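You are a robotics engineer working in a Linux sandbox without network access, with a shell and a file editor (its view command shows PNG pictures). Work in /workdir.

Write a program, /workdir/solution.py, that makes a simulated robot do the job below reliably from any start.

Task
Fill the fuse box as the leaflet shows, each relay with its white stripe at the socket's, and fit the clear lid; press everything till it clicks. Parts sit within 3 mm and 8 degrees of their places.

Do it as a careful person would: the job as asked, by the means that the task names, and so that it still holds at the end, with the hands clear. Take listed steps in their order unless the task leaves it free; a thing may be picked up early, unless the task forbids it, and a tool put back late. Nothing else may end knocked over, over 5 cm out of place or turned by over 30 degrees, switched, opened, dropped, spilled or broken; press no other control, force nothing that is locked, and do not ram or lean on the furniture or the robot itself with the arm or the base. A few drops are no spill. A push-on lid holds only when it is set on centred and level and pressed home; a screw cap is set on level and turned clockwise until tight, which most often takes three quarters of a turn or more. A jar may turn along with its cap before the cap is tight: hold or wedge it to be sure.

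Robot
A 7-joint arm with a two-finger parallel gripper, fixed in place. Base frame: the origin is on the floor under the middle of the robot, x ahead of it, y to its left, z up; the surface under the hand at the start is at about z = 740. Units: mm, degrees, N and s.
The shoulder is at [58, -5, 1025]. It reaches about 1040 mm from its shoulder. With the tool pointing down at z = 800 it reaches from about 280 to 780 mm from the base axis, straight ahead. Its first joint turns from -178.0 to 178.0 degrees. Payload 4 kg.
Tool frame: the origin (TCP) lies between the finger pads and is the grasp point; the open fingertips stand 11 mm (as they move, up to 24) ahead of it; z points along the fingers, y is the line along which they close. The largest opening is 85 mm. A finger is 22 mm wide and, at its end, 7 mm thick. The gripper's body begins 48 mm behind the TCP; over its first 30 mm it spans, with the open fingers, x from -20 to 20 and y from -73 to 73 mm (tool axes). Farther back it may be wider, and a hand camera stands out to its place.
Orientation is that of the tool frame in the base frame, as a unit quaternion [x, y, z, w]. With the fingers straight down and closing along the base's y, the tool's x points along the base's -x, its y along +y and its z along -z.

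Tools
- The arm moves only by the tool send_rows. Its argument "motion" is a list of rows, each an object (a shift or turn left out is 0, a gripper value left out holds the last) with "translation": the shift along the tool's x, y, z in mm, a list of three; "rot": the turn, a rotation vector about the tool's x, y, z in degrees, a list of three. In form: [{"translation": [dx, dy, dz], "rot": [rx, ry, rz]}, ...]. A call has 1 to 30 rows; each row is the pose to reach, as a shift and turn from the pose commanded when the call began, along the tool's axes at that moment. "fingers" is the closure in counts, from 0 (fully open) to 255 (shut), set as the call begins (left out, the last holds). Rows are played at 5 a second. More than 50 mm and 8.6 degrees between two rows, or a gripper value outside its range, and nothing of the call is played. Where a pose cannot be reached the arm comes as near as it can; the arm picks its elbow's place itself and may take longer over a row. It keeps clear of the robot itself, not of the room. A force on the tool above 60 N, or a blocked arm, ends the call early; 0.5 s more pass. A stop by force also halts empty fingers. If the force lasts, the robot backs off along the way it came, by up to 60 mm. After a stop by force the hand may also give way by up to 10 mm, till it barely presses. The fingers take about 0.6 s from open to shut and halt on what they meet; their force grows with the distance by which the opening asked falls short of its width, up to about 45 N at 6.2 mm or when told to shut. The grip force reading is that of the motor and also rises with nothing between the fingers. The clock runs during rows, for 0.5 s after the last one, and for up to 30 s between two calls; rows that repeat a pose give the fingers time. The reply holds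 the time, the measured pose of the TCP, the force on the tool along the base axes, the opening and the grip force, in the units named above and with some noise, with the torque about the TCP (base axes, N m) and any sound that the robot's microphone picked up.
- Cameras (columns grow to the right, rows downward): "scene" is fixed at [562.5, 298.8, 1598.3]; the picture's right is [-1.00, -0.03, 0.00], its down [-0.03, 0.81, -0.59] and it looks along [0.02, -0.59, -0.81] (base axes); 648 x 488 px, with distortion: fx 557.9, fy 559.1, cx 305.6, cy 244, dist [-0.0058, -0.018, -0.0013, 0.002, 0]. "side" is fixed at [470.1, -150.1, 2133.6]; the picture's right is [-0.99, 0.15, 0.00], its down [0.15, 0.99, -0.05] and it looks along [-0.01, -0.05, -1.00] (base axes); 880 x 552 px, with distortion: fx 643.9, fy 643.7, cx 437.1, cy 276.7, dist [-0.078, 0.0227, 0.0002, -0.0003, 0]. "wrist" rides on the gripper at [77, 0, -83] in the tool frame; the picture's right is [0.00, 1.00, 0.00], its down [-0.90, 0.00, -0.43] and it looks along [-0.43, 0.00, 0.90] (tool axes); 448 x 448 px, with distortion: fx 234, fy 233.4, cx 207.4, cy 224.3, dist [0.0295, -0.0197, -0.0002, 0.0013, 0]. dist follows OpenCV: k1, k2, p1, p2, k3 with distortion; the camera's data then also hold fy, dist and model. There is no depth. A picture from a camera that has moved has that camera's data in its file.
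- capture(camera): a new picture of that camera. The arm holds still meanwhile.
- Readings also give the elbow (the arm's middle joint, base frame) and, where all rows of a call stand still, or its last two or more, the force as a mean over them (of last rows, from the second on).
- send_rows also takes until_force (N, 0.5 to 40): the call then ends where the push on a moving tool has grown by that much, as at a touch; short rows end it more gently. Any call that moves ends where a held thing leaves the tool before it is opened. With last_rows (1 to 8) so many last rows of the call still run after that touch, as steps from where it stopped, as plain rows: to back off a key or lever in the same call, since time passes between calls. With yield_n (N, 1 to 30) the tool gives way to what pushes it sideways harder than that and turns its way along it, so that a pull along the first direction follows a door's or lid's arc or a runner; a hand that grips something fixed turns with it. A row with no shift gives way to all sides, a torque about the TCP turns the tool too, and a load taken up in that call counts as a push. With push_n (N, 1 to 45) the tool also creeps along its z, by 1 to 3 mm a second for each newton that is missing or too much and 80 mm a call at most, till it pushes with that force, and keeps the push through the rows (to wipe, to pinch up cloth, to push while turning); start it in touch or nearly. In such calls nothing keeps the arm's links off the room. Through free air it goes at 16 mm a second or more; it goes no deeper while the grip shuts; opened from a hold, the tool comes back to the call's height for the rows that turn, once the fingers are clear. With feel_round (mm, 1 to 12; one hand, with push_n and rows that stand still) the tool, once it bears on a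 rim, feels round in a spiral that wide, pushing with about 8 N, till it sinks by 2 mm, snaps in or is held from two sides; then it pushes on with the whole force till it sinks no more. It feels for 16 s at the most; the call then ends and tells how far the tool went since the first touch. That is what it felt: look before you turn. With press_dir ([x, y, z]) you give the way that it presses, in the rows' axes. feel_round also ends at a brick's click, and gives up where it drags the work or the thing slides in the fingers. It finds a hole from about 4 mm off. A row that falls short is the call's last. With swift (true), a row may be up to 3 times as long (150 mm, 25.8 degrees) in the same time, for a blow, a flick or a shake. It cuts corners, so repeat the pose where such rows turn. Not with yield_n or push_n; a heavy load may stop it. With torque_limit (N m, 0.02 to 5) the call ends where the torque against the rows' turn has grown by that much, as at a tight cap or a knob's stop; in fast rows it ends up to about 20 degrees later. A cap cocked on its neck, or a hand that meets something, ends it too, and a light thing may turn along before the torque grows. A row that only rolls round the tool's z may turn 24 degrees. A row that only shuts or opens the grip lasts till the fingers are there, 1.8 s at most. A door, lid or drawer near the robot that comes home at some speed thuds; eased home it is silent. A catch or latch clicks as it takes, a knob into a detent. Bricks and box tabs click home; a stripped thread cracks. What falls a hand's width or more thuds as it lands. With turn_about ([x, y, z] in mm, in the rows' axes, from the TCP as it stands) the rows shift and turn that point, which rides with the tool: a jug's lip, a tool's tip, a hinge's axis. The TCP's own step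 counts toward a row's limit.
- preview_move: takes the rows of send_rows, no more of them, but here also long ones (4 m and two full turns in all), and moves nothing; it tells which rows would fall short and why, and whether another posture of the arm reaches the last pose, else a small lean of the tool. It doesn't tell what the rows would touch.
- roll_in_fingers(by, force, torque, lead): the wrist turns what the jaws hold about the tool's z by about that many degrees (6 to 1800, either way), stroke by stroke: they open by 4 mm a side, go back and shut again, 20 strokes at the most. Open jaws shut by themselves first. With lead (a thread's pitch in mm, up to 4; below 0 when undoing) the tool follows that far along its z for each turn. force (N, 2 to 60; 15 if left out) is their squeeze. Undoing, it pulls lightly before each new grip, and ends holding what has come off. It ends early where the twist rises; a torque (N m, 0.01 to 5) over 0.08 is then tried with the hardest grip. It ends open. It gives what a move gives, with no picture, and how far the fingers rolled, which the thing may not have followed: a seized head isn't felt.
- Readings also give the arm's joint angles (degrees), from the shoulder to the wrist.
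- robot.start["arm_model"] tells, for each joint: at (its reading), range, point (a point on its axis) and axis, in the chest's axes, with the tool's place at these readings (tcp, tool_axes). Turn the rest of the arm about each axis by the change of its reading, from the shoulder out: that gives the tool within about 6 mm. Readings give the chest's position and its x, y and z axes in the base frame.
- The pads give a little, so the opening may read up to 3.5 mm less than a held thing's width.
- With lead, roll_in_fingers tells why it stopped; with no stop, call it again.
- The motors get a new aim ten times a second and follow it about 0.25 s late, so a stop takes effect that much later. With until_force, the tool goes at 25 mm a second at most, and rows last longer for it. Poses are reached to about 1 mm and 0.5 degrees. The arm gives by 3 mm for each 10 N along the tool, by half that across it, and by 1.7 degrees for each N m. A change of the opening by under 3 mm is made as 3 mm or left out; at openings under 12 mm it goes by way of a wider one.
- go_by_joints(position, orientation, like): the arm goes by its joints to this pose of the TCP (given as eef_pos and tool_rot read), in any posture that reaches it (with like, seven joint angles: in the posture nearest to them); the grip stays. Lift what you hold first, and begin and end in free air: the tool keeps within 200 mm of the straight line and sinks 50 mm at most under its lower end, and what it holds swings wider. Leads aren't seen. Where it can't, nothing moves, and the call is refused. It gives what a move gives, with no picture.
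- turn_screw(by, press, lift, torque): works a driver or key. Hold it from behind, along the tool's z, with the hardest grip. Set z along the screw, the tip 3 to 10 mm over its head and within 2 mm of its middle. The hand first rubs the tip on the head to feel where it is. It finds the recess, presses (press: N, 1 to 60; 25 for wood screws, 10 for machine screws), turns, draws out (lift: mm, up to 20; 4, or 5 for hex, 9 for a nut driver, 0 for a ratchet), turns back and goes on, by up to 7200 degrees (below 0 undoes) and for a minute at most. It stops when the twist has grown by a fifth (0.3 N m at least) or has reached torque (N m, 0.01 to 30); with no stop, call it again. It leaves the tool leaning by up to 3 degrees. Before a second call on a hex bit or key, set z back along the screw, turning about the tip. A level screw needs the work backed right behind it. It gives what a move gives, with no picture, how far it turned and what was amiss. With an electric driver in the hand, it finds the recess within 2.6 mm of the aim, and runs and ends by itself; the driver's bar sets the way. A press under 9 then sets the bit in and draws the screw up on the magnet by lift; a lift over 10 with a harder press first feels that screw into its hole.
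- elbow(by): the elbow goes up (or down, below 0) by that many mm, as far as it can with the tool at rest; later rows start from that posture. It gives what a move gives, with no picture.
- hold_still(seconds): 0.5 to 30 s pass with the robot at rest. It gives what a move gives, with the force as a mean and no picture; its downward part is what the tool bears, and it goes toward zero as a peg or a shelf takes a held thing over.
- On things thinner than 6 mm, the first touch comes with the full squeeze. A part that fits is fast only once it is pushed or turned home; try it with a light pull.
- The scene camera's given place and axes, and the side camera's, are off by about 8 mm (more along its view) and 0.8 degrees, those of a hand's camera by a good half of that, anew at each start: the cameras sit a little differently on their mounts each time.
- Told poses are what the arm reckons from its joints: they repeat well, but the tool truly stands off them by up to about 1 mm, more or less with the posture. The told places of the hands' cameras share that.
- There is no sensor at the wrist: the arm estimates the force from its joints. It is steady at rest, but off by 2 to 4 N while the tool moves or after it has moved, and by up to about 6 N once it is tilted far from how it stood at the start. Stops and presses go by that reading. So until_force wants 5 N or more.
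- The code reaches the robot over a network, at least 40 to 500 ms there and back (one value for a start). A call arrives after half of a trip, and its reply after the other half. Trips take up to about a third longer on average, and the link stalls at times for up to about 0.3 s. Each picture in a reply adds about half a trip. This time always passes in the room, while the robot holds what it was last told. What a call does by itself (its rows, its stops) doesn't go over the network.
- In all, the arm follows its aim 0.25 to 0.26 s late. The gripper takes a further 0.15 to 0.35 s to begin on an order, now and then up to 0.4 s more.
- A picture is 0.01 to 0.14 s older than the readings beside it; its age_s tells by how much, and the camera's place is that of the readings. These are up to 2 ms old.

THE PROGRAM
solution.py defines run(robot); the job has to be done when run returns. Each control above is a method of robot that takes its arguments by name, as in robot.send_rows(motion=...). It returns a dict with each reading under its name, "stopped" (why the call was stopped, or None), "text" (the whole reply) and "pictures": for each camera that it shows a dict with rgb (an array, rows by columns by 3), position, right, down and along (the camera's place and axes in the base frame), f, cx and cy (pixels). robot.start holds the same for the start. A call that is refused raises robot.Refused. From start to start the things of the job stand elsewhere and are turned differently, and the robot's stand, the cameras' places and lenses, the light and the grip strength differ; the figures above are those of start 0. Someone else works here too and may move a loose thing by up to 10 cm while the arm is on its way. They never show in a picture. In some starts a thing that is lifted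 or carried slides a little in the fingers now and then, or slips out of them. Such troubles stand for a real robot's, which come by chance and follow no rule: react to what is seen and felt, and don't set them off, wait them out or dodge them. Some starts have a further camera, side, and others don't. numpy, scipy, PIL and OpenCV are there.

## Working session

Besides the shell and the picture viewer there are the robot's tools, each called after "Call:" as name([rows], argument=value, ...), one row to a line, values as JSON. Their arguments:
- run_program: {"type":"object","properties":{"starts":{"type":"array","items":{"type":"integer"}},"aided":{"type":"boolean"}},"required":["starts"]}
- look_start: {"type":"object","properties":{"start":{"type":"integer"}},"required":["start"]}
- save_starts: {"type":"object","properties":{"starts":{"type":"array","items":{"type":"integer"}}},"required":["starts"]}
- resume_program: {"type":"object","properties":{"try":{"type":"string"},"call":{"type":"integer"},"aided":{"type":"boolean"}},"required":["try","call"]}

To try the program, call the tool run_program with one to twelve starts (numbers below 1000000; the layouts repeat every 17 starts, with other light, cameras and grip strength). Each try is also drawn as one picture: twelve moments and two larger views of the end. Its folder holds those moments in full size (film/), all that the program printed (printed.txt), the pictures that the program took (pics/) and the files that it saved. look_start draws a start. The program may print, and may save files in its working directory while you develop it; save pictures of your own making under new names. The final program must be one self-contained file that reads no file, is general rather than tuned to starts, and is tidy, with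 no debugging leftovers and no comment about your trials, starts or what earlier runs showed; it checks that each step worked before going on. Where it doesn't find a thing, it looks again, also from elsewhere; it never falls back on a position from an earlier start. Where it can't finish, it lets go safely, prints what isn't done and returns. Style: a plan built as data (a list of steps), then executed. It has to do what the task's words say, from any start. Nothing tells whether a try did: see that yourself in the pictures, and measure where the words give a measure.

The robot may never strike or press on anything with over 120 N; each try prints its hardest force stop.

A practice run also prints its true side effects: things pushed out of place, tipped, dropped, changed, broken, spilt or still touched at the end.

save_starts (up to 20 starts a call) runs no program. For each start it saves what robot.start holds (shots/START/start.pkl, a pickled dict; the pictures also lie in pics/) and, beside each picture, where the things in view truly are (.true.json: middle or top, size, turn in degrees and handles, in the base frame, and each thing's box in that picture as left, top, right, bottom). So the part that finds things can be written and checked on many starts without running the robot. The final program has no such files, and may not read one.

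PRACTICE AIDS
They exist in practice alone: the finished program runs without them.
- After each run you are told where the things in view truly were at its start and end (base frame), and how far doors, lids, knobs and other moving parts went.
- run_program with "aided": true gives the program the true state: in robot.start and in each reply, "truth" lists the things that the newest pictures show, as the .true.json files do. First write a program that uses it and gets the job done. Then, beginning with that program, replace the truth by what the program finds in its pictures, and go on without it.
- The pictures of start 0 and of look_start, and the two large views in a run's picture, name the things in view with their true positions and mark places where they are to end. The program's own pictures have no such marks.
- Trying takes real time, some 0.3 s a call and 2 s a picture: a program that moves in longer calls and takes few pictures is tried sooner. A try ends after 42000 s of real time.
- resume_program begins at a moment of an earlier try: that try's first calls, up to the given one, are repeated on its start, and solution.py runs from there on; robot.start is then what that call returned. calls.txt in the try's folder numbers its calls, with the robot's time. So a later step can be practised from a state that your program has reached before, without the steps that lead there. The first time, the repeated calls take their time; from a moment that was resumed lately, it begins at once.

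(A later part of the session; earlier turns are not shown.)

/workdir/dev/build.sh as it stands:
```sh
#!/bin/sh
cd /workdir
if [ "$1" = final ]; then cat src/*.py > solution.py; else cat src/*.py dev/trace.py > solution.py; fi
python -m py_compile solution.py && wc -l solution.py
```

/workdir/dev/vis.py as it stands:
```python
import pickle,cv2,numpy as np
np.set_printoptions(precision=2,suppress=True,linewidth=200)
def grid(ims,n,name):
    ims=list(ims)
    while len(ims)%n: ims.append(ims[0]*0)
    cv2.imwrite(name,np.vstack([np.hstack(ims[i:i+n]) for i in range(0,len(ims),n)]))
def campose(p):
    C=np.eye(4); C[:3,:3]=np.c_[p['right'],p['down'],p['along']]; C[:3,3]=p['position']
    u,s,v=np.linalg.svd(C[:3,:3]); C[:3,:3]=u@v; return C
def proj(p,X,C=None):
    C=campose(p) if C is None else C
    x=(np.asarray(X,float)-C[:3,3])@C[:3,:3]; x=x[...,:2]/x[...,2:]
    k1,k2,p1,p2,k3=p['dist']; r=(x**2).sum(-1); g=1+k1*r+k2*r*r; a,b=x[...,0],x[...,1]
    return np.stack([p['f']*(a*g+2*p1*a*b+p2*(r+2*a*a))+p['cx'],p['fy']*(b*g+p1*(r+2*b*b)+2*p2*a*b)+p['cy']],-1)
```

Call:
run_program(starts=[29,30,31,32,33,34,35,36,37,38])

```text
start 29: the program ran to its end; ended at 1597 s after 826 calls; force stops 0; side effects: none; picture: runs/039_start29/film.png
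truly, at the start (base frame, mm): grey relay middle [641.0, -153.0, 767.0], turned -135.0 degrees; blue relay middle [455.0, -206.0, 754.0], turned 10.0 degrees; grey relay middle [653.0, -98.0, 763.0], turned 37.0 degrees; orange relay middle [598.0, -195.0, 767.0], turned -135.0 degrees; yellow fuse middle [294.0, -535.0, 761.0], turned -135.0 degrees; red fuse middle [479.0, -573.0, 755.0], turned 73.0 degrees; green fuse middle [308.0, -594.0, 755.0], turned 57.0 degrees; pink fuse middle [344.0, -458.0, 755.0], turned 81.0 degrees; green fuse middle [356.0, -502.0, 755.0], turned 137.0 degrees; blue fuse middle [211.0, -542.0, 755.0], turned -139.0 degrees; pink fuse middle [330.0, -565.0, 755.0], turned 144.0 degrees; clear lid middle [721.0, -250.0, 781.0], turned -158.0 degrees; white fuse middle [386.0, -556.0, 761.0], turned -135.0 degrees; engine fuse box middle [524.0, -411.0, 777.0], turned -135.0 degrees
truly, at the end (base frame, mm): grey relay middle [583.0, -389.0, 800.0], turned -135.0 degrees; blue relay middle [556.0, -416.0, 800.0], turned -135.0 degrees; grey relay middle [529.0, -443.0, 800.0], turned -135.0 degrees; orange relay middle [503.0, -470.0, 800.0], turned -135.0 degrees; yellow fuse middle [552.0, -346.0, 793.0], turned -135.0 degrees; red fuse middle [537.0, -361.0, 793.0], turned -135.0 degrees; green fuse middle [490.0, -408.0, 793.0], turned 45.0 degrees; pink fuse middle [505.0, -392.0, 793.0], turned 45.0 degrees; green fuse middle [521.0, -377.0, 793.0], turned 45.0 degrees; blue fuse middle [474.0, -423.0, 793.0], turned 45.0 degrees; pink fuse middle [459.0, -439.0, 793.0], turned 45.0 degrees; clear lid middle [524.0, -411.0, 807.0], turned 45.0 degrees; engine fuse box middle [524.0, -411.0, 777.0], turned -135.0 degrees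; fuse box board middle [513.0, -400.0, 744.0], turned -135.0 degrees; white fuse middle [386.0, -556.0, 761.0], turned -135.0 degrees
second green 40 A fuse: it is not where it was
all parts and the lid have clicked home

start 30: the program ran to its end; ended at 1735 s after 857 calls; force stops 0; side effects: none; picture: runs/039_start30/film.png
truly, at the start (base frame, mm): grey relay middle [676.0, -118.0, 767.0], turned -135.0 degrees; blue relay middle [577.0, -173.0, 763.0], turned 47.0 degrees; grey relay middle [800.0, -75.0, 754.0], turned 138.0 degrees; orange relay middle [634.0, -160.0, 767.0], turned -135.0 degrees; yellow fuse middle [323.0, -469.0, 755.0], turned -10.0 degrees; red fuse middle [434.0, -494.0, 755.0], turned -19.0 degrees; green fuse middle [365.0, -638.0, 755.0], turned -151.0 degrees; pink fuse middle [383.0, -386.0, 755.0], turned 142.0 degrees; green fuse middle [365.0, -464.0, 761.0], turned -135.0 degrees; blue fuse middle [284.0, -550.0, 755.0], turned -34.0 degrees; pink fuse middle [351.0, -554.0, 755.0], turned -47.0 degrees; clear lid middle [747.0, -231.0, 781.0], turned -135.0 degrees
truly, at the end (base frame, mm): grey relay middle [618.0, -354.0, 800.0], turned -135.0 degrees; blue relay middle [591.0, -381.0, 800.0], turned -135.0 degrees; grey relay middle [564.0, -408.0, 800.0], turned -135.0 degrees; orange relay middle [538.0, -435.0, 800.0], turned -135.0 degrees; yellow fuse middle [587.0, -310.0, 793.0], turned 45.0 degrees; red fuse middle [572.0, -326.0, 793.0], turned -135.0 degrees; green fuse middle [525.0, -372.0, 793.0], turned -135.0 degrees; pink fuse middle [540.0, -357.0, 793.0], turned -135.0 degrees; green fuse middle [556.0, -341.0, 793.0], turned -135.0 degrees; blue fuse middle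 [509.0, -388.0, 793.0], turned -135.0 degrees; pink fuse middle [494.0, -404.0, 793.0], turned 45.0 degrees; clear lid middle [559.0, -375.0, 807.0], turned 45.0 degrees; engine fuse box middle [559.0, -375.0, 777.0], turned -135.0 degrees; fuse box board middle [548.0, -365.0, 744.0], turned -135.0 degrees; white fuse middle [421.0, -520.0, 761.0], turned -135.0 degrees
grey relay into LAMP: it is not where it was
yellow 60 A fuse: stopped in row 19: the held thing left the tool; the commanded pose is now the measured one
second green 40 A fuse: it is not where it was
all parts and the lid have clicked home

start 31: the program ran to its end; ended at 1622 s after 854 calls; force stops 0; side effects: none; picture: runs/039_start31/film.png
truly, at the start (base frame, mm): grey relay middle [511.0, 445.0, 767.0], turned -90.0 degrees; blue relay middle [432.0, 257.0, 754.0], turned 3.0 degrees; grey relay middle [442.0, 511.0, 761.0], turned -180.0 degrees; orange relay middle [511.0, 385.0, 767.0], turned -90.0 degrees; yellow fuse middle [492.0, -39.0, 755.0], turned -50.0 degrees; red fuse middle [662.0, 39.0, 755.0], turned 173.0 degrees; green fuse middle [659.0, -110.0, 755.0], turned -63.0 degrees; pink fuse middle [559.0, 22.0, 755.0], turned 100.0 degrees; green fuse middle [536.0, -20.0, 761.0], turned -90.0 degrees; blue fuse middle [535.0, -135.0, 755.0], turned -134.0 degrees; pink fuse middle [579.0, -46.0, 755.0], turned -83.0 degrees; clear lid middle [630.0, 369.0, 781.0], turned 4.0 degrees; engine fuse box middle [611.0, 180.0, 777.0], turned -90.0 degrees; fuse box board middle [596.0, 180.0, 744.0], turned -90.0 degrees
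truly, at the end (base frame, mm): grey relay middle [638.0, 237.0, 800.0], turned -90.0 degrees; blue relay middle [638.0, 199.0, 800.0], turned -90.0 degrees; grey relay middle [638.0, 161.0, 800.0], turned -91.0 degrees; orange relay middle [638.0, 123.0, 800.0], turned -90.0 degrees; yellow fuse middle [585.0, 246.0, 793.0], turned 90.0 degrees; red fuse middle [585.0, 224.0, 793.0], turned 90.0 degrees; green fuse middle [585.0, 158.0, 793.0], turned -90.0 degrees; pink fuse middle [585.0, 180.0, 793.0], turned 90.0 degrees; green fuse middle [585.0, 202.0, 793.0], turned -90.0 degrees; blue fuse middle [585.0, 136.0, 793.0], turned -90.0 degrees; pink fuse middle [585.0, 114.0, 793.0], turned -90.0 degrees; clear lid middle [611.0, 180.0, 807.0], turned 90.0 degrees; engine fuse box middle [611.0, 180.0, 777.0], turned -90.0 degrees; fuse box board middle [596.0, 180.0, 744.0], turned -90.0 degrees; white fuse middle [616.0, -20.0, 761.0], turned -90.0 degrees; fuse box leaflet middle [866.0, 197.0, 873.0], turned -91.0 degrees
all parts and the lid have clicked home

start 32: the program ran to its end; ended at 1662 s after 851 calls; force stops 0; side effects: none; picture: runs/039_start32/film.png
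truly, at the start (base frame, mm): grey relay middle [711.0, -224.0, 767.0], turned -135.0 degrees; blue relay middle [534.0, -322.0, 763.0], turned 141.0 degrees; grey relay middle [671.0, -146.0, 757.0], turned 135.0 degrees; orange relay middle [669.0, -266.0, 767.0], turned -135.0 degrees; yellow fuse middle [316.0, -515.0, 751.0], turned 78.0 degrees; red fuse middle [454.0, -567.0, 755.0], turned 102.0 degrees; green fuse middle [366.0, -644.0, 755.0], turned -34.0 degrees; pink fuse middle [403.0, -501.0, 755.0], turned 30.0 degrees; green fuse middle [363.0, -506.0, 755.0], turned -77.0 degrees; blue fuse middle [305.0, -556.0, 755.0], turned -31.0 degrees; pink fuse middle [401.0, -607.0, 755.0], turned 42.0 degrees; clear lid middle [802.0, -345.0, 781.0], turned 70.0 degrees
truly, at the end (base frame, mm): grey relay middle [654.0, -461.0, 800.0], turned -135.0 degrees; blue relay middle [627.0, -487.0, 800.0], turned -135.0 degrees; grey relay middle [600.0, -514.0, 800.0], turned -135.0 degrees; orange relay middle [573.0, -541.0, 800.0], turned -135.0 degrees; yellow fuse middle [623.0, -417.0, 793.0], turned -135.0 degrees; red fuse middle [607.0, -432.0, 793.0], turned -135.0 degrees; green fuse middle [560.0, -479.0, 793.0], turned 45.0 degrees; pink fuse middle [576.0, -463.0, 793.0], turned 45.0 degrees; green fuse middle [592.0, -448.0, 793.0], turned -135.0 degrees; blue fuse middle [545.0, -494.0, 793.0], turned 45.0 degrees; pink fuse middle [529.0, -510.0, 793.0], turned 45.0 degrees; clear lid middle [594.0, -482.0, 807.0], turned 45.0 degrees; engine fuse box middle [594.0, -482.0, 777.0], turned -135.0 degrees; fuse box board middle [584.0, -471.0, 744.0], turned -135.0 degrees
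all parts and the lid have clicked home

start 33: the program ran to its end; ended at 909 s after 360 calls; force stops 0; side effects: none; picture: runs/039_start33/film.png
truly, at the start (base frame, mm): grey relay middle [676.0, -118.0, 767.0], turned -135.0 degrees; blue relay middle [498.0, -166.0, 754.0], turned -79.0 degrees; grey relay middle [734.0, -107.0, 763.0], turned -54.0 degrees; orange relay middle [634.0, -160.0, 767.0], turned -135.0 degrees; yellow fuse middle [322.0, -453.0, 755.0], turned 114.0 degrees; red fuse middle [503.0, -548.0, 755.0], turned 94.0 degrees; green fuse middle [404.0, -605.0, 755.0], turned -126.0 degrees; pink fuse middle [435.0, -473.0, 755.0], turned 41.0 degrees; green fuse middle [370.0, -453.0, 755.0], turned -33.0 degrees; blue fuse middle [288.0, -571.0, 755.0], turned -2.0 degrees; pink fuse middle [436.0, -589.0, 755.0], turned 0.0 degrees; clear lid middle [718.0, -251.0, 781.0], turned -43.0 degrees; engine fuse box middle [559.0, -376.0, 777.0], turned -135.0 degrees; fuse box board middle [549.0, -365.0, 744.0], turned -135.0 degrees; white fuse middle [421.0, -521.0, 761.0], turned -135.0 degrees
truly, at the end (base frame, mm): grey relay middle [619.0, -354.0, 800.0], turned -135.0 degrees; blue relay middle [592.0, -381.0, 800.0], turned -135.0 degrees; grey relay middle [773.0, -195.0, 763.0], turned -56.0 degrees; orange relay middle [538.0, -435.0, 800.0], turned -135.0 degrees; yellow fuse middle [322.0, -453.0, 755.0], turned 114.0 degrees; red fuse middle [503.0, -548.0, 755.0], turned 94.0 degrees; green fuse middle [404.0, -605.0, 755.0], turned -126.0 degrees; pink fuse middle [435.0, -473.0, 755.0], turned 41.0 degrees; green fuse middle [370.0, -453.0, 755.0], turned -33.0 degrees; blue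 fuse middle [288.0, -571.0, 755.0], turned -2.0 degrees; pink fuse middle [436.0, -589.0, 755.0], turned 0.0 degrees; clear lid middle [718.0, -251.0, 781.0], turned -43.0 degrees; engine fuse box middle [559.0, -376.0, 777.0], turned -135.0 degrees; fuse box board middle [549.0, -365.0, 744.0], turned -135.0 degrees
grey relay into HORN: it is not where it was
grey relay into HORN: there is no way to grip it
grey relay into HORN: there is no way to grip it
grey relay into HORN: there is no way to grip it
grey relay into HORN: there is no way to grip it
grey relay into HORN: there is no way to grip it
grey relay into HORN: there is no way to grip it
grey relay into HORN: there is no way to grip it
grey relay into HORN: there is no way to grip it
grey relay into HORN: there is no way to grip it
grey relay into HORN: there is no way to grip it
grey relay into HORN: there is no way to grip it
grey relay into HORN: there is no way to grip it
grey relay into HORN: there is no way to grip it
not done: grey relay into HORN, yellow 60 A fuse, red 50 A fuse, first green 40 A fuse, first pink 30 A fuse, second green 40 A fuse, blue 20 A fuse, second pink 30 A fuse, clear lid

start 34: the program ran to its end; ended at 1689 s after 850 calls; force stops 0; side effects: none; picture: runs/039_start34/film.png
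truly, at the start (base frame, mm): grey relay middle [747.0, -47.0, 767.0], turned -135.0 degrees; blue relay middle [593.0, -74.0, 754.0], turned 92.0 degrees; grey relay middle [741.0, 19.0, 763.0], turned 126.0 degrees; orange relay middle [704.0, -89.0, 767.0], turned -135.0 degrees; yellow fuse middle [335.0, -389.0, 755.0], turned 134.0 degrees; red fuse middle [504.0, -393.0, 755.0], turned -177.0 degrees; green fuse middle [409.0, -504.0, 755.0], turned 143.0 degrees; pink fuse middle [355.0, -252.0, 746.0], turned 80.0 degrees; green fuse middle [307.0, -325.0, 746.0], turned -179.0 degrees; blue fuse middle [296.0, -531.0, 746.0], turned -119.0 degrees; pink fuse middle [435.0, -449.0, 755.0], turned 13.0 degrees; clear lid middle [817.0, -160.0, 781.0], turned -135.0 degrees; white fuse middle [492.0, -450.0, 761.0], turned -135.0 degrees; engine fuse box middle [630.0, -305.0, 777.0], turned -135.0 degrees
truly, at the end (base frame, mm): grey relay middle [689.0, -284.0, 800.0], turned -135.0 degrees; blue relay middle [662.0, -310.0, 800.0], turned -136.0 degrees; grey relay middle [636.0, -337.0, 800.0], turned -135.0 degrees; orange relay middle [609.0, -364.0, 800.0], turned -135.0 degrees; yellow fuse middle [658.0, -240.0, 793.0], turned -135.0 degrees; red fuse middle [643.0, -255.0, 793.0], turned 45.0 degrees; green fuse middle [596.0, -302.0, 793.0], turned 45.0 degrees; pink fuse middle [611.0, -286.0, 793.0], turned 45.0 degrees; green fuse middle [627.0, -271.0, 793.0], turned 45.0 degrees; blue fuse middle [580.0, -318.0, 793.0], turned 45.0 degrees; pink fuse middle [565.0, -333.0, 793.0], turned 45.0 degrees; clear lid middle [630.0, -305.0, 807.0], turned -135.0 degrees; engine fuse box middle [630.0, -305.0, 777.0], turned -135.0 degrees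; fuse box board middle [619.0, -294.0, 744.0], turned -135.0 degrees; white fuse middle [492.0, -450.0, 761.0], turned -135.0 degrees
blue 20 A fuse: stopped in row 1: the held thing left the tool; the commanded pose is now the measured one
second pink 30 A fuse: stopped in row 6: the arm was blocked (upper arm on something outside); the commanded pose is now the measured one
second pink 30 A fuse: stopped in row 5: the held thing left the tool; the commanded pose is now the measured one
all parts and the lid have clicked home

start 35: the program ran to its end; ended at 1362 s after 761 calls; force stops 0; side effects: none; picture: runs/039_start35/film.png
truly, at the start (base frame, mm): grey relay middle [747.0, -47.0, 767.0], turned -135.0 degrees; blue relay middle [552.0, -126.0, 757.0], turned 135.0 degrees; grey relay middle [829.0, -22.0, 763.0], turned -1.0 degrees; orange relay middle [704.0, -89.0, 767.0], turned -135.0 degrees; yellow fuse middle [365.0, -371.0, 755.0], turned 138.0 degrees; red fuse middle [560.0, -451.0, 755.0], turned -98.0 degrees; green fuse middle [269.0, -491.0, 746.0], turned 123.0 degrees; pink fuse middle [427.0, -320.0, 755.0], turned -85.0 degrees; green fuse middle [435.0, -393.0, 761.0], turned -135.0 degrees; blue fuse middle [324.0, -498.0, 755.0], turned -17.0 degrees; pink fuse middle [402.0, -509.0, 755.0], turned -3.0 degrees; clear lid middle [817.0, -160.0, 781.0], turned -135.0 degrees; engine fuse box middle [630.0, -305.0, 777.0], turned -135.0 degrees; white fuse middle [492.0, -450.0, 761.0], turned -135.0 degrees; fuse box board middle [619.0, -294.0, 744.0], turned -135.0 degrees
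truly, at the end (base frame, mm): grey relay middle [689.0, -284.0, 800.0], turned -135.0 degrees; blue relay middle [662.0, -310.0, 800.0], turned -135.0 degrees; grey relay middle [635.0, -337.0, 800.0], turned -135.0 degrees; orange relay middle [608.0, -364.0, 800.0], turned -135.0 degrees; yellow fuse middle [658.0, -240.0, 793.0], turned -135.0 degrees; red fuse middle [642.0, -255.0, 793.0], turned -135.0 degrees; green fuse middle [596.0, -302.0, 793.0], turned -135.0 degrees; pink fuse middle [611.0, -286.0, 793.0], turned 45.0 degrees; green fuse middle [627.0, -271.0, 793.0], turned -135.0 degrees; blue fuse middle [580.0, -317.0, 793.0], turned -135.0 degrees; pink fuse middle [565.0, -333.0, 793.0], turned -135.0 degrees; clear lid middle [630.0, -305.0, 807.0], turned -135.0 degrees; engine fuse box middle [630.0, -305.0, 777.0], turned -135.0 degrees; fuse box board middle [619.0, -294.0, 744.0], turned -135.0 degrees; white fuse middle [492.0, -450.0, 761.0], turned -135.0 degrees
all parts and the lid have clicked home

start 36: the program ran to its end; ended at 617 s after 363 calls; force stops 0; side effects: none; picture: runs/039_start36/film.png
truly, at the start (base frame, mm): grey relay middle [747.0, -117.0, 767.0], turned -135.0 degrees; blue relay middle [616.0, -132.0, 757.0], turned 135.0 degrees; grey relay middle [839.0, -33.0, 754.0], turned -19.0 degrees; orange relay middle [704.0, -160.0, 767.0], turned -135.0 degrees; yellow fuse middle [365.0, -470.0, 755.0], turned -107.0 degrees; red fuse middle [558.0, -534.0, 755.0], turned 27.0 degrees; green fuse middle [421.0, -578.0, 755.0], turned -169.0 degrees; pink fuse middle [487.0, -442.0, 755.0], turned -158.0 degrees; green fuse middle [398.0, -442.0, 755.0], turned 145.0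 degrees; blue fuse middle [351.0, -590.0, 755.0], turned 50.0 degrees; pink fuse middle [482.0, -610.0, 755.0], turned 91.0 degrees; clear lid middle [856.0, -197.0, 781.0], turned 59.0 degrees; engine fuse box middle [630.0, -375.0, 777.0], turned -135.0 degrees; fuse box board middle [619.0, -365.0, 744.0], turned -135.0 degrees; white fuse middle [492.0, -520.0, 761.0], turned -135.0 degrees
truly, at the end (base frame, mm): grey relay middle [689.0, -354.0, 800.0], turned -134.0 degrees; blue relay middle [383.0, -118.0, 754.0], turned 49.0 degrees; grey relay middle [839.0, -33.0, 754.0], turned -19.0 degrees; orange relay middle [704.0, -160.0, 767.0], turned -135.0 degrees; yellow fuse middle [365.0, -470.0, 755.0], turned -107.0 degrees; red fuse middle [558.0, -534.0, 755.0], turned 27.0 degrees; green fuse middle [421.0, -578.0, 755.0], turned -169.0 degrees; pink fuse middle [487.0, -442.0, 755.0], turned -158.0 degrees; green fuse middle [398.0, -442.0, 755.0], turned 145.0 degrees; blue fuse middle [351.0, -590.0, 755.0], turned 50.0 degrees; pink fuse middle [482.0, -610.0, 755.0], turned 91.0 degrees; clear lid middle [856.0, -197.0, 781.0], turned 59.0 degrees; white fuse middle [492.0, -520.0, 761.0], turned -135.0 degrees
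blue relay into FAN: stopped in row 3: the held thing left the tool; the commanded pose is now the measured one
blue relay into FAN: stopped in row 11: the held thing left the tool; the commanded pose is now the measured one
blue relay into FAN: it is nowhere to be seen
blue relay into FAN: it is nowhere to be seen
not done: blue relay into FAN, grey relay into HORN, orange relay into A/C, yellow 60 A fuse, red 50 A fuse, first green 40 A fuse, first pink 30 A fuse, second green 40 A fuse, blue 20 A fuse, second pink 30 A fuse, clear lid

start 37: the program ran to its end; ended at 2085 s after 1010 calls; force stops 0; side effects: none; picture: runs/039_start37/film.png
truly, at the start (base frame, mm): grey relay middle [747.0, -117.0, 767.0], turned -135.0 degrees; blue relay middle [608.0, -140.0, 754.0], turned 141.0 degrees; grey relay middle [771.0, -32.0, 763.0], turned 50.0 degrees; orange relay middle [704.0, -160.0, 767.0], turned -135.0 degrees; yellow fuse middle [354.0, -503.0, 755.0], turned -7.0 degrees; red fuse middle [526.0, -460.0, 755.0], turned 137.0 degrees; green fuse middle [401.0, -659.0, 752.0], turned -81.0 degrees; pink fuse middle [405.0, -395.0, 755.0], turned -23.0 degrees; green fuse middle [320.0, -440.0, 747.0], turned 13.0 degrees; blue fuse middle [323.0, -561.0, 755.0], turned 47.0 degrees; pink fuse middle [386.0, -571.0, 755.0], turned -137.0 degrees; clear lid middle [834.0, -201.0, 781.0], turned 52.0 degrees
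truly, at the end (base frame, mm): grey relay middle [689.0, -354.0, 800.0], turned -135.0 degrees; blue relay middle [662.0, -381.0, 800.0], turned -135.0 degrees; grey relay middle [636.0, -408.0, 800.0], turned -134.0 degrees; orange relay middle [609.0, -435.0, 800.0], turned -135.0 degrees; yellow fuse middle [658.0, -310.0, 793.0], turned 45.0 degrees; red fuse middle [643.0, -326.0, 793.0], turned 45.0 degrees; green fuse middle [596.0, -373.0, 793.0], turned 45.0 degrees; pink fuse middle [612.0, -357.0, 793.0], turned 46.0 degrees; green fuse middle [627.0, -341.0, 793.0], turned 45.0 degrees; blue fuse middle [580.0, -388.0, 793.0], turned -135.0 degrees; pink fuse middle [565.0, -404.0, 793.0], turned 45.0 degrees; clear lid middle [630.0, -375.0, 807.0], turned 45.0 degrees; engine fuse box middle [630.0, -375.0, 777.0], turned -135.0 degrees; fuse box board middle [619.0, -365.0, 744.0], turned -135.0 degrees; white fuse middle [492.0, -520.0, 761.0], turned -135.0 degrees
red 50 A fuse: stopped in row 6: the held thing left the tool; the commanded pose is now the measured one
blue 20 A fuse: stopped in row 8: the held thing left the tool; the commanded pose is now the measured one
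all parts and the lid have clicked home

start 38: the program ran to its end; ended at 1827 s after 904 calls; force stops 0; side effects: none; picture: runs/039_start38/film.png
truly, at the start (base frame, mm): grey relay middle [641.0, -153.0, 767.0], turned -135.0 degrees; blue relay middle [503.0, -209.0, 763.0], turned 150.0 degrees; grey relay middle [687.0, -23.0, 754.0], turned -10.0 degrees; orange relay middle [598.0, -195.0, 767.0], turned -135.0 degrees; yellow fuse middle [285.0, -516.0, 755.0], turned -52.0 degrees; red fuse middle [448.0, -566.0, 755.0], turned -171.0 degrees; green fuse middle [251.0, -600.0, 755.0], turned 136.0 degrees; pink fuse middle [307.0, -436.0, 755.0], turned -165.0 degrees; green fuse middle [300.0, -479.0, 755.0], turned 121.0 degrees; blue fuse middle [225.0, -568.0, 755.0], turned 149.0 degrees; pink fuse middle [306.0, -592.0, 755.0], turned -80.0 degrees; clear lid middle [769.0, -246.0, 781.0], turned -118.0 degrees
truly, at the end (base frame, mm): grey relay middle [583.0, -389.0, 800.0], turned -135.0 degrees; blue relay middle [556.0, -416.0, 800.0], turned -135.0 degrees; grey relay middle [529.0, -443.0, 800.0], turned -135.0 degrees; orange relay middle [502.0, -470.0, 800.0], turned -135.0 degrees; yellow fuse middle [552.0, -346.0, 793.0], turned 45.0 degrees; red fuse middle [536.0, -361.0, 793.0], turned -135.0 degrees; green fuse middle [490.0, -408.0, 793.0], turned -135.0 degrees; pink fuse middle [505.0, -392.0, 793.0], turned 45.0 degrees; green fuse middle [521.0, -377.0, 793.0], turned 45.0 degrees; blue fuse middle [474.0, -423.0, 793.0], turned 45.0 degrees; pink fuse middle [459.0, -439.0, 793.0], turned 45.0 degrees; clear lid middle [524.0, -411.0, 807.0], turned -135.0 degrees; engine fuse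 box middle [524.0, -411.0, 777.0], turned -135.0 degrees; fuse box board middle [513.0, -400.0, 744.0], turned -135.0 degrees; white fuse middle [386.0, -556.0, 761.0], turned -135.0 degrees
blue relay into FAN: stopped in row 3: the held thing left the tool; the commanded pose is now the measured one
grey relay into HORN: stopped in row 4: the held thing left the tool; the commanded pose is now the measured one
yellow 60 A fuse: stopped in row 13: the held thing left the tool; the commanded pose is now the measured one
second green 40 A fuse: it is not where it was
all parts and the lid have clicked home
```

View /workdir/runs/039_start33/film.png

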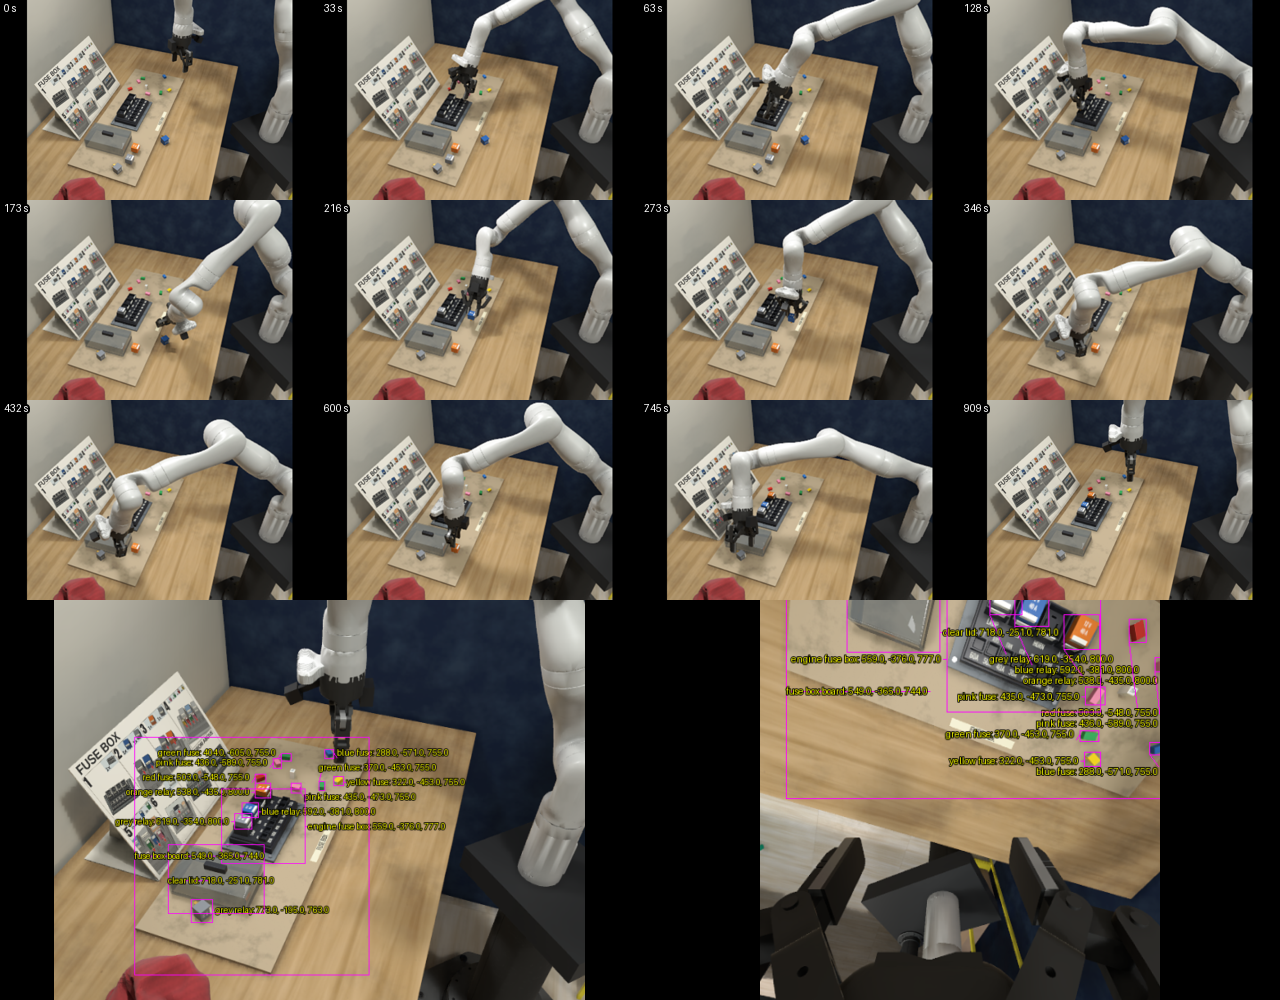

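View /workdir/runs/039_start34/film.png

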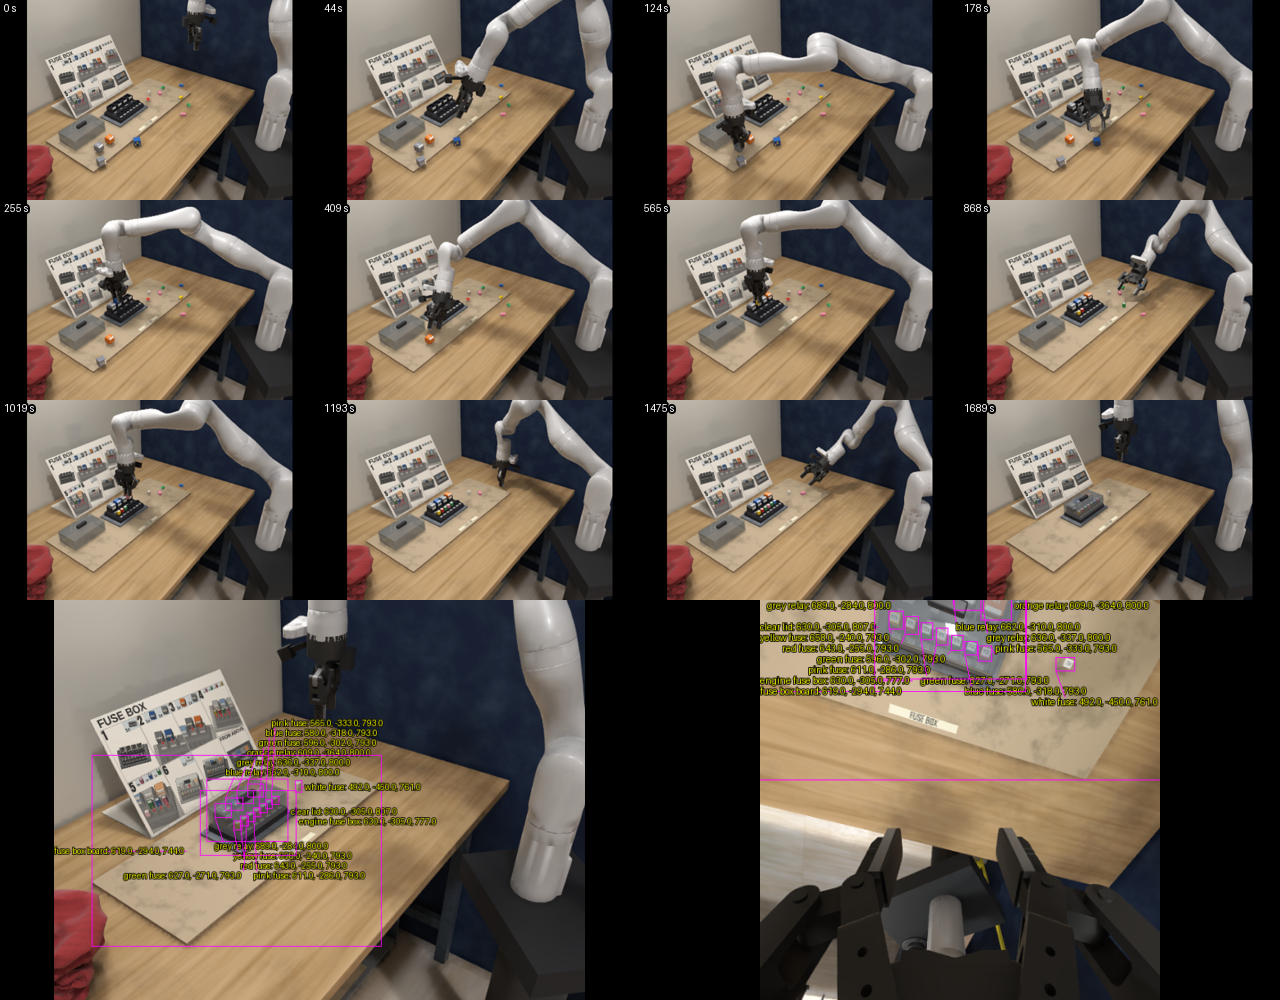

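View /workdir/runs/039_start36/film.png

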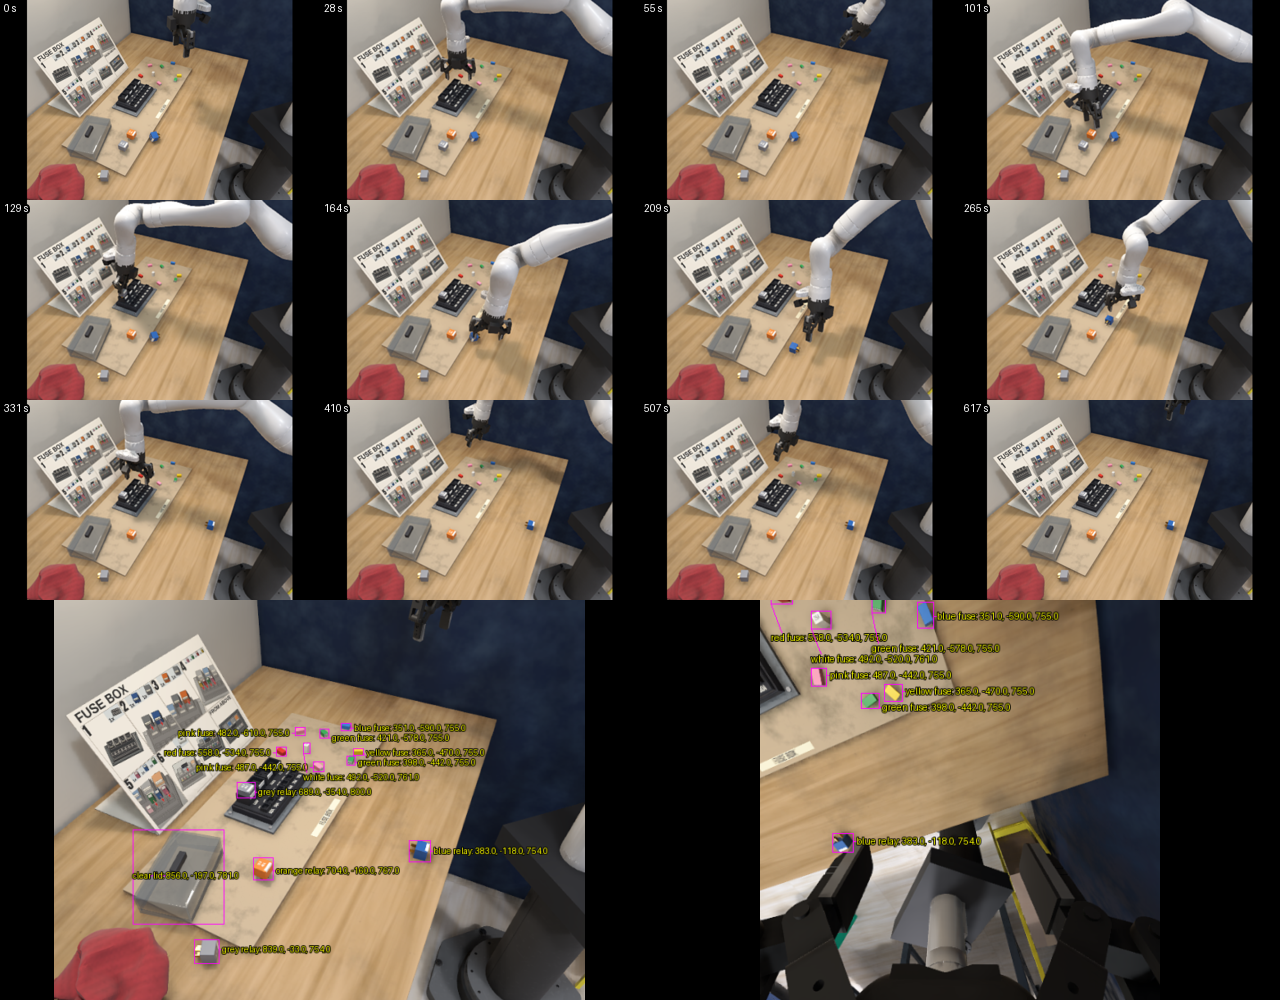

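```bash
cd /workdir; ls runs/039_start34 runs/039_start34/film; ls runs/039_start34/pics | head -5; ls runs/039_start34/pics | wc -l; head -5 runs/039_start34/calls.txt | cut -c1-300; grep -n "blocked" runs/039_start34/calls.txt | cut -c1-400; cat dev/state.py
```

```text
runs/039_start34:
calls.txt
film
film.png
pics
printed.txt
solution.py

runs/039_start34/film:
00_0s.png
01_44s.png
02_124s.png
03_178s.png
04_255s.png
05_409s.png
06_565s.png
07_868s.png
08_1019s.png
09_1193s.png
10_1475s.png
11_1689s.png
000_scene.json
000_scene.png
000_side.json
000_side.png
000_wrist.json
352
1 1.8 s capture
2 13.4 s send_rows
3 14.7 s send_rows
4 14.8 s capture
5 18.3 s send_rows
from lib import *
class FakeArm: pass
def state(run, n=-1):
    d=glob.glob(f'/workdir/runs/{run}*')[0]; s=int(d.split('start')[1])
    L=pickle.load(open(d+'/looks.pkl','rb')); l=L[n] if n<0 else [x for x in L if x['n']==n][0]
    st=pickle.load(open(f'/workdir/shots/{s%17}/start.pkl','rb'))
    arm=FakeArm(); arm.kinematics=Kinematics(st)
    b=Bench.__new__(Bench); b.arm=arm; b.box=l['box']; b.clutter=Solids(); b.unseen=Solids()
    K={'fuse':FUSE,'relay':RELAY,'lid':LID}
    b.parts=[Part(K[k],c,p,f) for k,c,p,f,h in l['parts']]
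    return b,l
def listing(b):
    for i,p in enumerate(b.parts): print(i,p,apply(inverse(b.box),p.place).round(1),f'tilt {angle(p.pose[:3,2],Z):.0f}',p.fitted)
def view_of(run,n):
    d=glob.glob(f'/workdir/runs/{run}*')[0]
    L=pickle.load(open(d+'/looks.pkl','rb')); l=[x for x in L if x['n']==n][0]
    fs=sorted(glob.glob(d+'/pics/*wrist.png'),key=lambda f:int(f.split('/')[-1].split('_')[0]))
    off=len(fs)-int([x for x in open(d+'/printed.txt') if x.startswith('calls')][0].split()[3])
    pic=dict(l['cam'],rgb=cv2.imread(fs[n-1+off])[...,::-1])
    v=View(pic,l['tint']); v.pose=l['pose']; v.cover(handmask(l['opening']).at(v.pose@inverse(l['mount']))); v.l=l
    return v
```

```bash
cd /workdir; dev/build.sh; cat dev/tr.sh
```

```text
1941 solution.py
#!/bin/sh
# tr.sh RUN FROM_PATTERN LINES
grep -v "   found\|fit_box\|box_in\|release (" /workdir/runs/$1*/trace.txt | sed 's/send_rows //; s/stopped in row [0-9]*: the force on the tool changed.*/touch/; s/until_force/uf/; s/  */ /g' | sed -n "/$2/,\$p" | head -${3:-40} | cut -c1-${4:-150}
```

Call:
run_program(starts=[33,34], aided=true)

```text
start 33: the program ran to its end; ended at 1874 s after 919 calls; force stops 0; side effects: none; picture: runs/040_start33/film.png
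truly, at the start (base frame, mm): grey relay middle [676.0, -118.0, 767.0], turned -135.0 degrees; blue relay middle [498.0, -166.0, 754.0], turned -79.0 degrees; grey relay middle [734.0, -107.0, 763.0], turned -54.0 degrees; orange relay middle [634.0, -160.0, 767.0], turned -135.0 degrees; yellow fuse middle [322.0, -453.0, 755.0], turned 114.0 degrees; red fuse middle [503.0, -548.0, 755.0], turned 94.0 degrees; green fuse middle [404.0, -605.0, 755.0], turned -126.0 degrees; pink fuse middle [435.0, -473.0, 755.0], turned 41.0 degrees; green fuse middle [370.0, -453.0, 755.0], turned -33.0 degrees; blue fuse middle [288.0, -571.0, 755.0], turned -2.0 degrees; pink fuse middle [436.0, -589.0, 755.0], turned 0.0 degrees; clear lid middle [718.0, -251.0, 781.0], turned -43.0 degrees; engine fuse box middle [559.0, -376.0, 777.0], turned -135.0 degrees; fuse box board middle [549.0, -365.0, 744.0], turned -135.0 degrees; white fuse middle [421.0, -521.0, 761.0], turned -135.0 degrees
truly, at the end (base frame, mm): grey relay middle [618.0, -354.0, 800.0], turned -135.0 degrees; blue relay middle [591.0, -381.0, 800.0], turned -135.0 degrees; grey relay middle [565.0, -408.0, 800.0], turned -135.0 degrees; orange relay middle [538.0, -435.0, 800.0], turned -136.0 degrees; yellow fuse middle [587.0, -310.0, 793.0], turned 45.0 degrees; red fuse middle [572.0, -326.0, 793.0], turned -136.0 degrees; green fuse middle [525.0, -373.0, 793.0], turned 45.0 degrees; pink fuse middle [541.0, -357.0, 793.0], turned 45.0 degrees; green fuse middle [556.0, -341.0, 793.0], turned 45.0 degrees; blue fuse middle [510.0, -388.0, 793.0], turned 45.0 degrees; pink fuse middle [494.0, -404.0, 793.0], turned 45.0 degrees; clear lid middle [559.0, -375.0, 807.0], turned 45.0 degrees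; engine fuse box middle [559.0, -375.0, 777.0], turned -135.0 degrees; fuse box board middle [548.0, -365.0, 744.0], turned -135.0 degrees; white fuse middle [421.0, -520.0, 761.0], turned -135.0 degrees
grey relay into HORN: it is not where it was
red 50 A fuse: stopped in row 5: the held thing left the tool; the commanded pose is now the measured one
red 50 A fuse: stopped in row 5: the held thing left the tool; the commanded pose is now the measured one
red 50 A fuse: stopped in row 29: the held thing left the tool; the commanded pose is now the measured one
all parts and the lid have clicked home
calls 919 pictures 184 cpu 129

start 34: the program ran to its end; ended at 1744 s after 874 calls; force stops 0; side effects: none; picture: runs/040_start34/film.png
truly, at the start (base frame, mm): grey relay middle [747.0, -47.0, 767.0], turned -135.0 degrees; blue relay middle [593.0, -74.0, 754.0], turned 92.0 degrees; grey relay middle [741.0, 19.0, 763.0], turned 126.0 degrees; orange relay middle [704.0, -89.0, 767.0], turned -135.0 degrees; yellow fuse middle [335.0, -389.0, 755.0], turned 134.0 degrees; red fuse middle [504.0, -393.0, 755.0], turned -177.0 degrees; green fuse middle [409.0, -504.0, 755.0], turned 143.0 degrees; pink fuse middle [355.0, -252.0, 746.0], turned 80.0 degrees; green fuse middle [307.0, -325.0, 746.0], turned -179.0 degrees; blue fuse middle [296.0, -531.0, 746.0], turned -119.0 degrees; pink fuse middle [435.0, -449.0, 755.0], turned 13.0 degrees; clear lid middle [817.0, -160.0, 781.0], turned -135.0 degrees; white fuse middle [492.0, -450.0, 761.0], turned -135.0 degrees; engine fuse box middle [630.0, -305.0, 777.0], turned -135.0 degrees
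truly, at the end (base frame, mm): grey relay middle [689.0, -284.0, 800.0], turned -135.0 degrees; blue relay middle [662.0, -310.0, 800.0], turned -135.0 degrees; grey relay middle [635.0, -337.0, 800.0], turned -135.0 degrees; orange relay middle [609.0, -364.0, 800.0], turned -135.0 degrees; yellow fuse middle [658.0, -240.0, 793.0], turned -135.0 degrees; red fuse middle [643.0, -255.0, 793.0], turned 45.0 degrees; green fuse middle [596.0, -302.0, 793.0], turned 45.0 degrees; pink fuse middle [611.0, -286.0, 793.0], turned 45.0 degrees; green fuse middle [627.0, -271.0, 793.0], turned 45.0 degrees; blue fuse middle [580.0, -317.0, 793.0], turned 45.0 degrees; pink fuse middle [565.0, -333.0, 793.0], turned 45.0 degrees; clear lid middle [630.0, -305.0, 807.0], turned -135.0 degrees; engine fuse box middle [630.0, -305.0, 777.0], turned -135.0 degrees; fuse box board middle [619.0, -294.0, 744.0], turned -135.0 degrees; white fuse middle [492.0, -450.0, 761.0], turned -135.0 degrees
blue relay into FAN: stopped in row 3: the held thing left the tool; the commanded pose is now the measured one
grey relay into HORN: stopped in row 23: the held thing left the tool; the commanded pose is now the measured one
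grey relay into HORN: stopped in row 3: the held thing left the tool; the commanded pose is now the measured one
blue 20 A fuse: stopped in row 20: the held thing left the tool; the commanded pose is now the measured one
all parts and the lid have clicked home
calls 874 pictures 183 cpu 113
```

```bash
cd /workdir; cat dev/drop_lid.py; cat dev/lib.py | head -40; cat runs/039_start34/printed.txt; cat runs/039_start34/pics/$(ls runs/039_start34/pics | grep json | tail -1); awk '$2>1130 && $2<1560' runs/039_start34/calls.txt | grep -v send_rows | tr '\n' ';' | cut -c1-3000
```

```text
# ---- dev: resume with all fitted, and drop the lid several times
_rng = np.random.default_rng(SEED); _n = [0]
_ALL = PLAN; PLAN = PLAN[-1:]; MOVES_PER_STEP = 40; TROUBLES_PER_STEP = 14; ROUNDS = 1
_begin = Job.begin
def _beg(job):
    _begin(job); b = job.bench
    b.parts = [p for p in b.parts if not b.on_box(p.place)] + [Part(s.kind, s.colour, job.socket(s), True) for s in _ALL[:-1]]
Job.begin = _beg
_insert = Job.insert
def _ins(job, move):
    if _n[0] >= len(OFFS): return _insert(job, move)
    x, y, yaw = OFFS[_n[0]]; _n[0] += 1
    part = job.hold.part
    tool = job.hold.tool_for(frame(None, job.bench.box[:3, :2] @ (x, y)) @ move.goal @ turn(Z, yaw))
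    job.arm.travel(raised(tool, LIFT + 8), job.bench.obstacles(but=part), job.hold.load)
    job.arm.grip(job.hold.width + 12); job.arm.follow([job.arm.pose], rest=3)
    job.arm.move(raised(job.arm.pose, 40)); job.arm.grip(0)
    job.bench.look()
    _say('DROP', f"#{job.arm.robot.n} pic{_T['npic']}", (x, y, yaw), [(_f(_inbox(t['centre'])), t['tilt']) for t in _T['truth'] if t['name'] == 'clear lid'])
    job.recover(); raise _Again()
class _Again(Exception): pass
_adv = Job.advance
def _advance(job, step, troubles):
    try: return _adv(job, step, troubles)
    except _Again: return False
Job.insert = _ins; Job.advance = _advance
import sys,glob,pickle,time,json; sys.path.insert(0,'/workdir/dev')
from vis import grid
for f in sorted(glob.glob('/workdir/src/*.py')): exec(compile(open(f).read(),f,'exec'))
np.set_printoptions(precision=2,suppress=True,linewidth=200)
def toolpose(l): return frame(Rotation.from_quat(l['tool_rot']).as_matrix(),l['eef_pos'])
def draw(view,items,scale=3,crop=None):
    im=(view.rgb*(0.6+0.4*view.clear[...,None]))[...,::-1].astype(np.uint8)
    im=cv2.resize(im,None,fx=scale,fy=scale,interpolation=cv2.INTER_CUBIC)
    for shape,pose,col in items:
        seen=inverse(view.pose)@pose
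        idx=view.find_edges(shape,seen,1.5)[0]
        for u in view.pixels(apply(seen,shape.edge_points[idx])):
            cv2.circle(im,tuple(np.round((u+.5)*scale-.5).astype(int).tolist()),0 if scale<3 else 1,col,-1)
    if crop is not None:
        c,r=crop; u=(view.project(c)+.5)*scale
        im=cv2.getRectSubPix(im,(int(2*r*scale),)*2,tuple(map(float,u)))
    return im
def handmask(op): return fingertips(op).grown(0.5)+knuckles(op)+PALM
def load(s):
    if s=='5b': log=[l for l in pickle.load(open('runs/004_start5/log.pkl','rb')) if l['tag']=='box']; B,th,_=pickle.load(open('data/5.pkl','rb'))
    else: B,th,log=pickle.load(open(f'data/{s}.pkl','rb'))
    views=[View(l['pictures']['wrist']) for l in log]
    off=np.mean([v.eye-(toolpose(l)@CAMERA)[:3,3] for v,l in zip(views,log)],0)
    G=np.array([(x,y,0) for x in range(-100,101,10) for y in (-120,-100,85,100)],float)
    for v,l in zip(views,log): v.pose[:3,3]-=off; v.tag=l['tag']; v.log=l; v.cover(handmask(l["opening"]).at(v.pose@inverse(CAMERA)))
    t=np.median(tint(sample(views[0].rgb,views[0].project(apply(B,G)))),0)
    for v in views: v.board_tint=t
    return B,th,views,off
def loadc(s):
    B,th,views,off=load(s); x=pickle.load(open('dev/calib.pkl','rb'))[s]; M=nudge(x[4:])
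    for v in views:
        v.pose=v.pose@M; v.clear[3:-3,3:-3]=1; v.cover(handmask(v.log["opening"]).at(v.pose@inverse(CAMERA@M)))
    for t in th: t['views']=[v for v in views if v.tag==t['name']+str(t['centre'])]
    return B@nudge(np.r_[x[:3],0,0,x[3]]),th,views

def compare(part,t,B=None):
    c=apply(part.pose,{'fuse':(0,0,0),'relay':(0,0,-5.5),'lid':(0,0,7.8)}[part.kind.name])
    d=c-t['centre']; tilt=angle(part.pose[:3,2],Z)
    ye=(heading(part.pose[:3,0])-t['yaw']+180)%360-180
    yz=(heading(part.pose[:3,2])-t['yaw']+180)%360-180
blue 20 A fuse: stopped in row 1: the held thing left the tool; the commanded pose is now the measured one
second pink 30 A fuse: stopped in row 6: the arm was blocked (upper arm on something outside); the commanded pose is now the measured one
second pink 30 A fuse: stopped in row 5: the held thing left the tool; the commanded pose is now the measured one
all parts and the lid have clicked home
{"position": [659.8, -334.4, 1012.5], "right": [-0.7073, -0.7069, 0.0014], "down": [-0.7025, 0.7032, 0.1102], "along": [-0.0788, 0.0769, -0.9939], "f": 234.0, "cx": 207.4, "cy": 224.3, "fy": 233.4, "dist": [0.0295, -0.0197, -0.0002, 0.0013, 0], "model": "radial", "age_s": 0.096}566 1133.9 s capture;578 1151.6 s capture;580 1155.8 s elbow;583 1160.5 s capture;585 1167.0 s capture;587 1169.1 s capture;591 1181.3 s capture;602 1196.2 s elbow;607 1207.1 s capture;609 1210.6 s capture;611 1215.5 s capture;612 1219.1 s elbow;614 1225.9 s capture;616 1231.8 s capture;618 1234.3 s capture;622 1248.5 s capture;628 1257.5 s elbow;633 1271.5 s capture;639 1283.4 s elbow;641 1285.6 s capture;643 1287.7 s capture;645 1293.4 s capture;648 1301.5 s capture;658 1315.5 s elbow;661 1322.2 s capture;668 1336.3 s capture;671 1344.5 s capture;673 1346.8 s capture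;677 1357.9 s capture;687 1371.8 s capture;697 1390.1 s capture;700 1394.5 s capture;702 1397.0 s capture;704 1400.4 s capture;707 1408.3 s capture;716 1423.4 s capture;723 1435.1 s capture;725 1437.0 s capture;727 1443.6 s capture;730 1457.8 s elbow;732 1462.0 s capture;734 1467.7 s capture;736 1469.7 s capture;739 1477.2 s capture;750 1493.5 s capture;752 1497.0 s capture;753 1499.3 s elbow;755 1504.0 s capture;757 1509.4 s capture;760 1520.4 s capture;762 1522.9 s capture;765 1532.1 s capture;776 1548.0 s elbow;779 1554.9 s capture;
```

```bash
cd /workdir; awk '$1>=714 && $1<=742' runs/039_start34/calls.txt | tr '\n' ';'; cat > solution.py <<'E'
def run(robot):
    s = robot.start
    print({k: v for k, v in s.items() if k not in ('pictures', 'arm_model', 'truth')}, list(s))
E
```

```text
714 1422.2 s send_rows;715 1423.2 s send_rows;716 1423.4 s capture;717 1424.5 s send_rows;718 1428.3 s send_rows;719 1429.8 s send_rows;720 1431.0 s send_rows;721 1433.1 s send_rows;722 1435.0 s send_rows;723 1435.1 s capture;724 1436.9 s send_rows;725 1437.0 s capture;726 1443.4 s send_rows;727 1443.6 s capture;728 1451.6 s send_rows;729 1454.2 s send_rows;730 1457.8 s elbow;731 1461.8 s send_rows;732 1462.0 s capture;733 1467.5 s send_rows;734 1467.7 s capture;735 1469.6 s send_rows;736 1469.7 s capture;737 1475.4 s send_rows;738 1477.0 s send_rows;739 1477.2 s capture;740 1478.4 s send_rows;741 1481.2 s send_rows;742 1482.3 s send_rows;
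```

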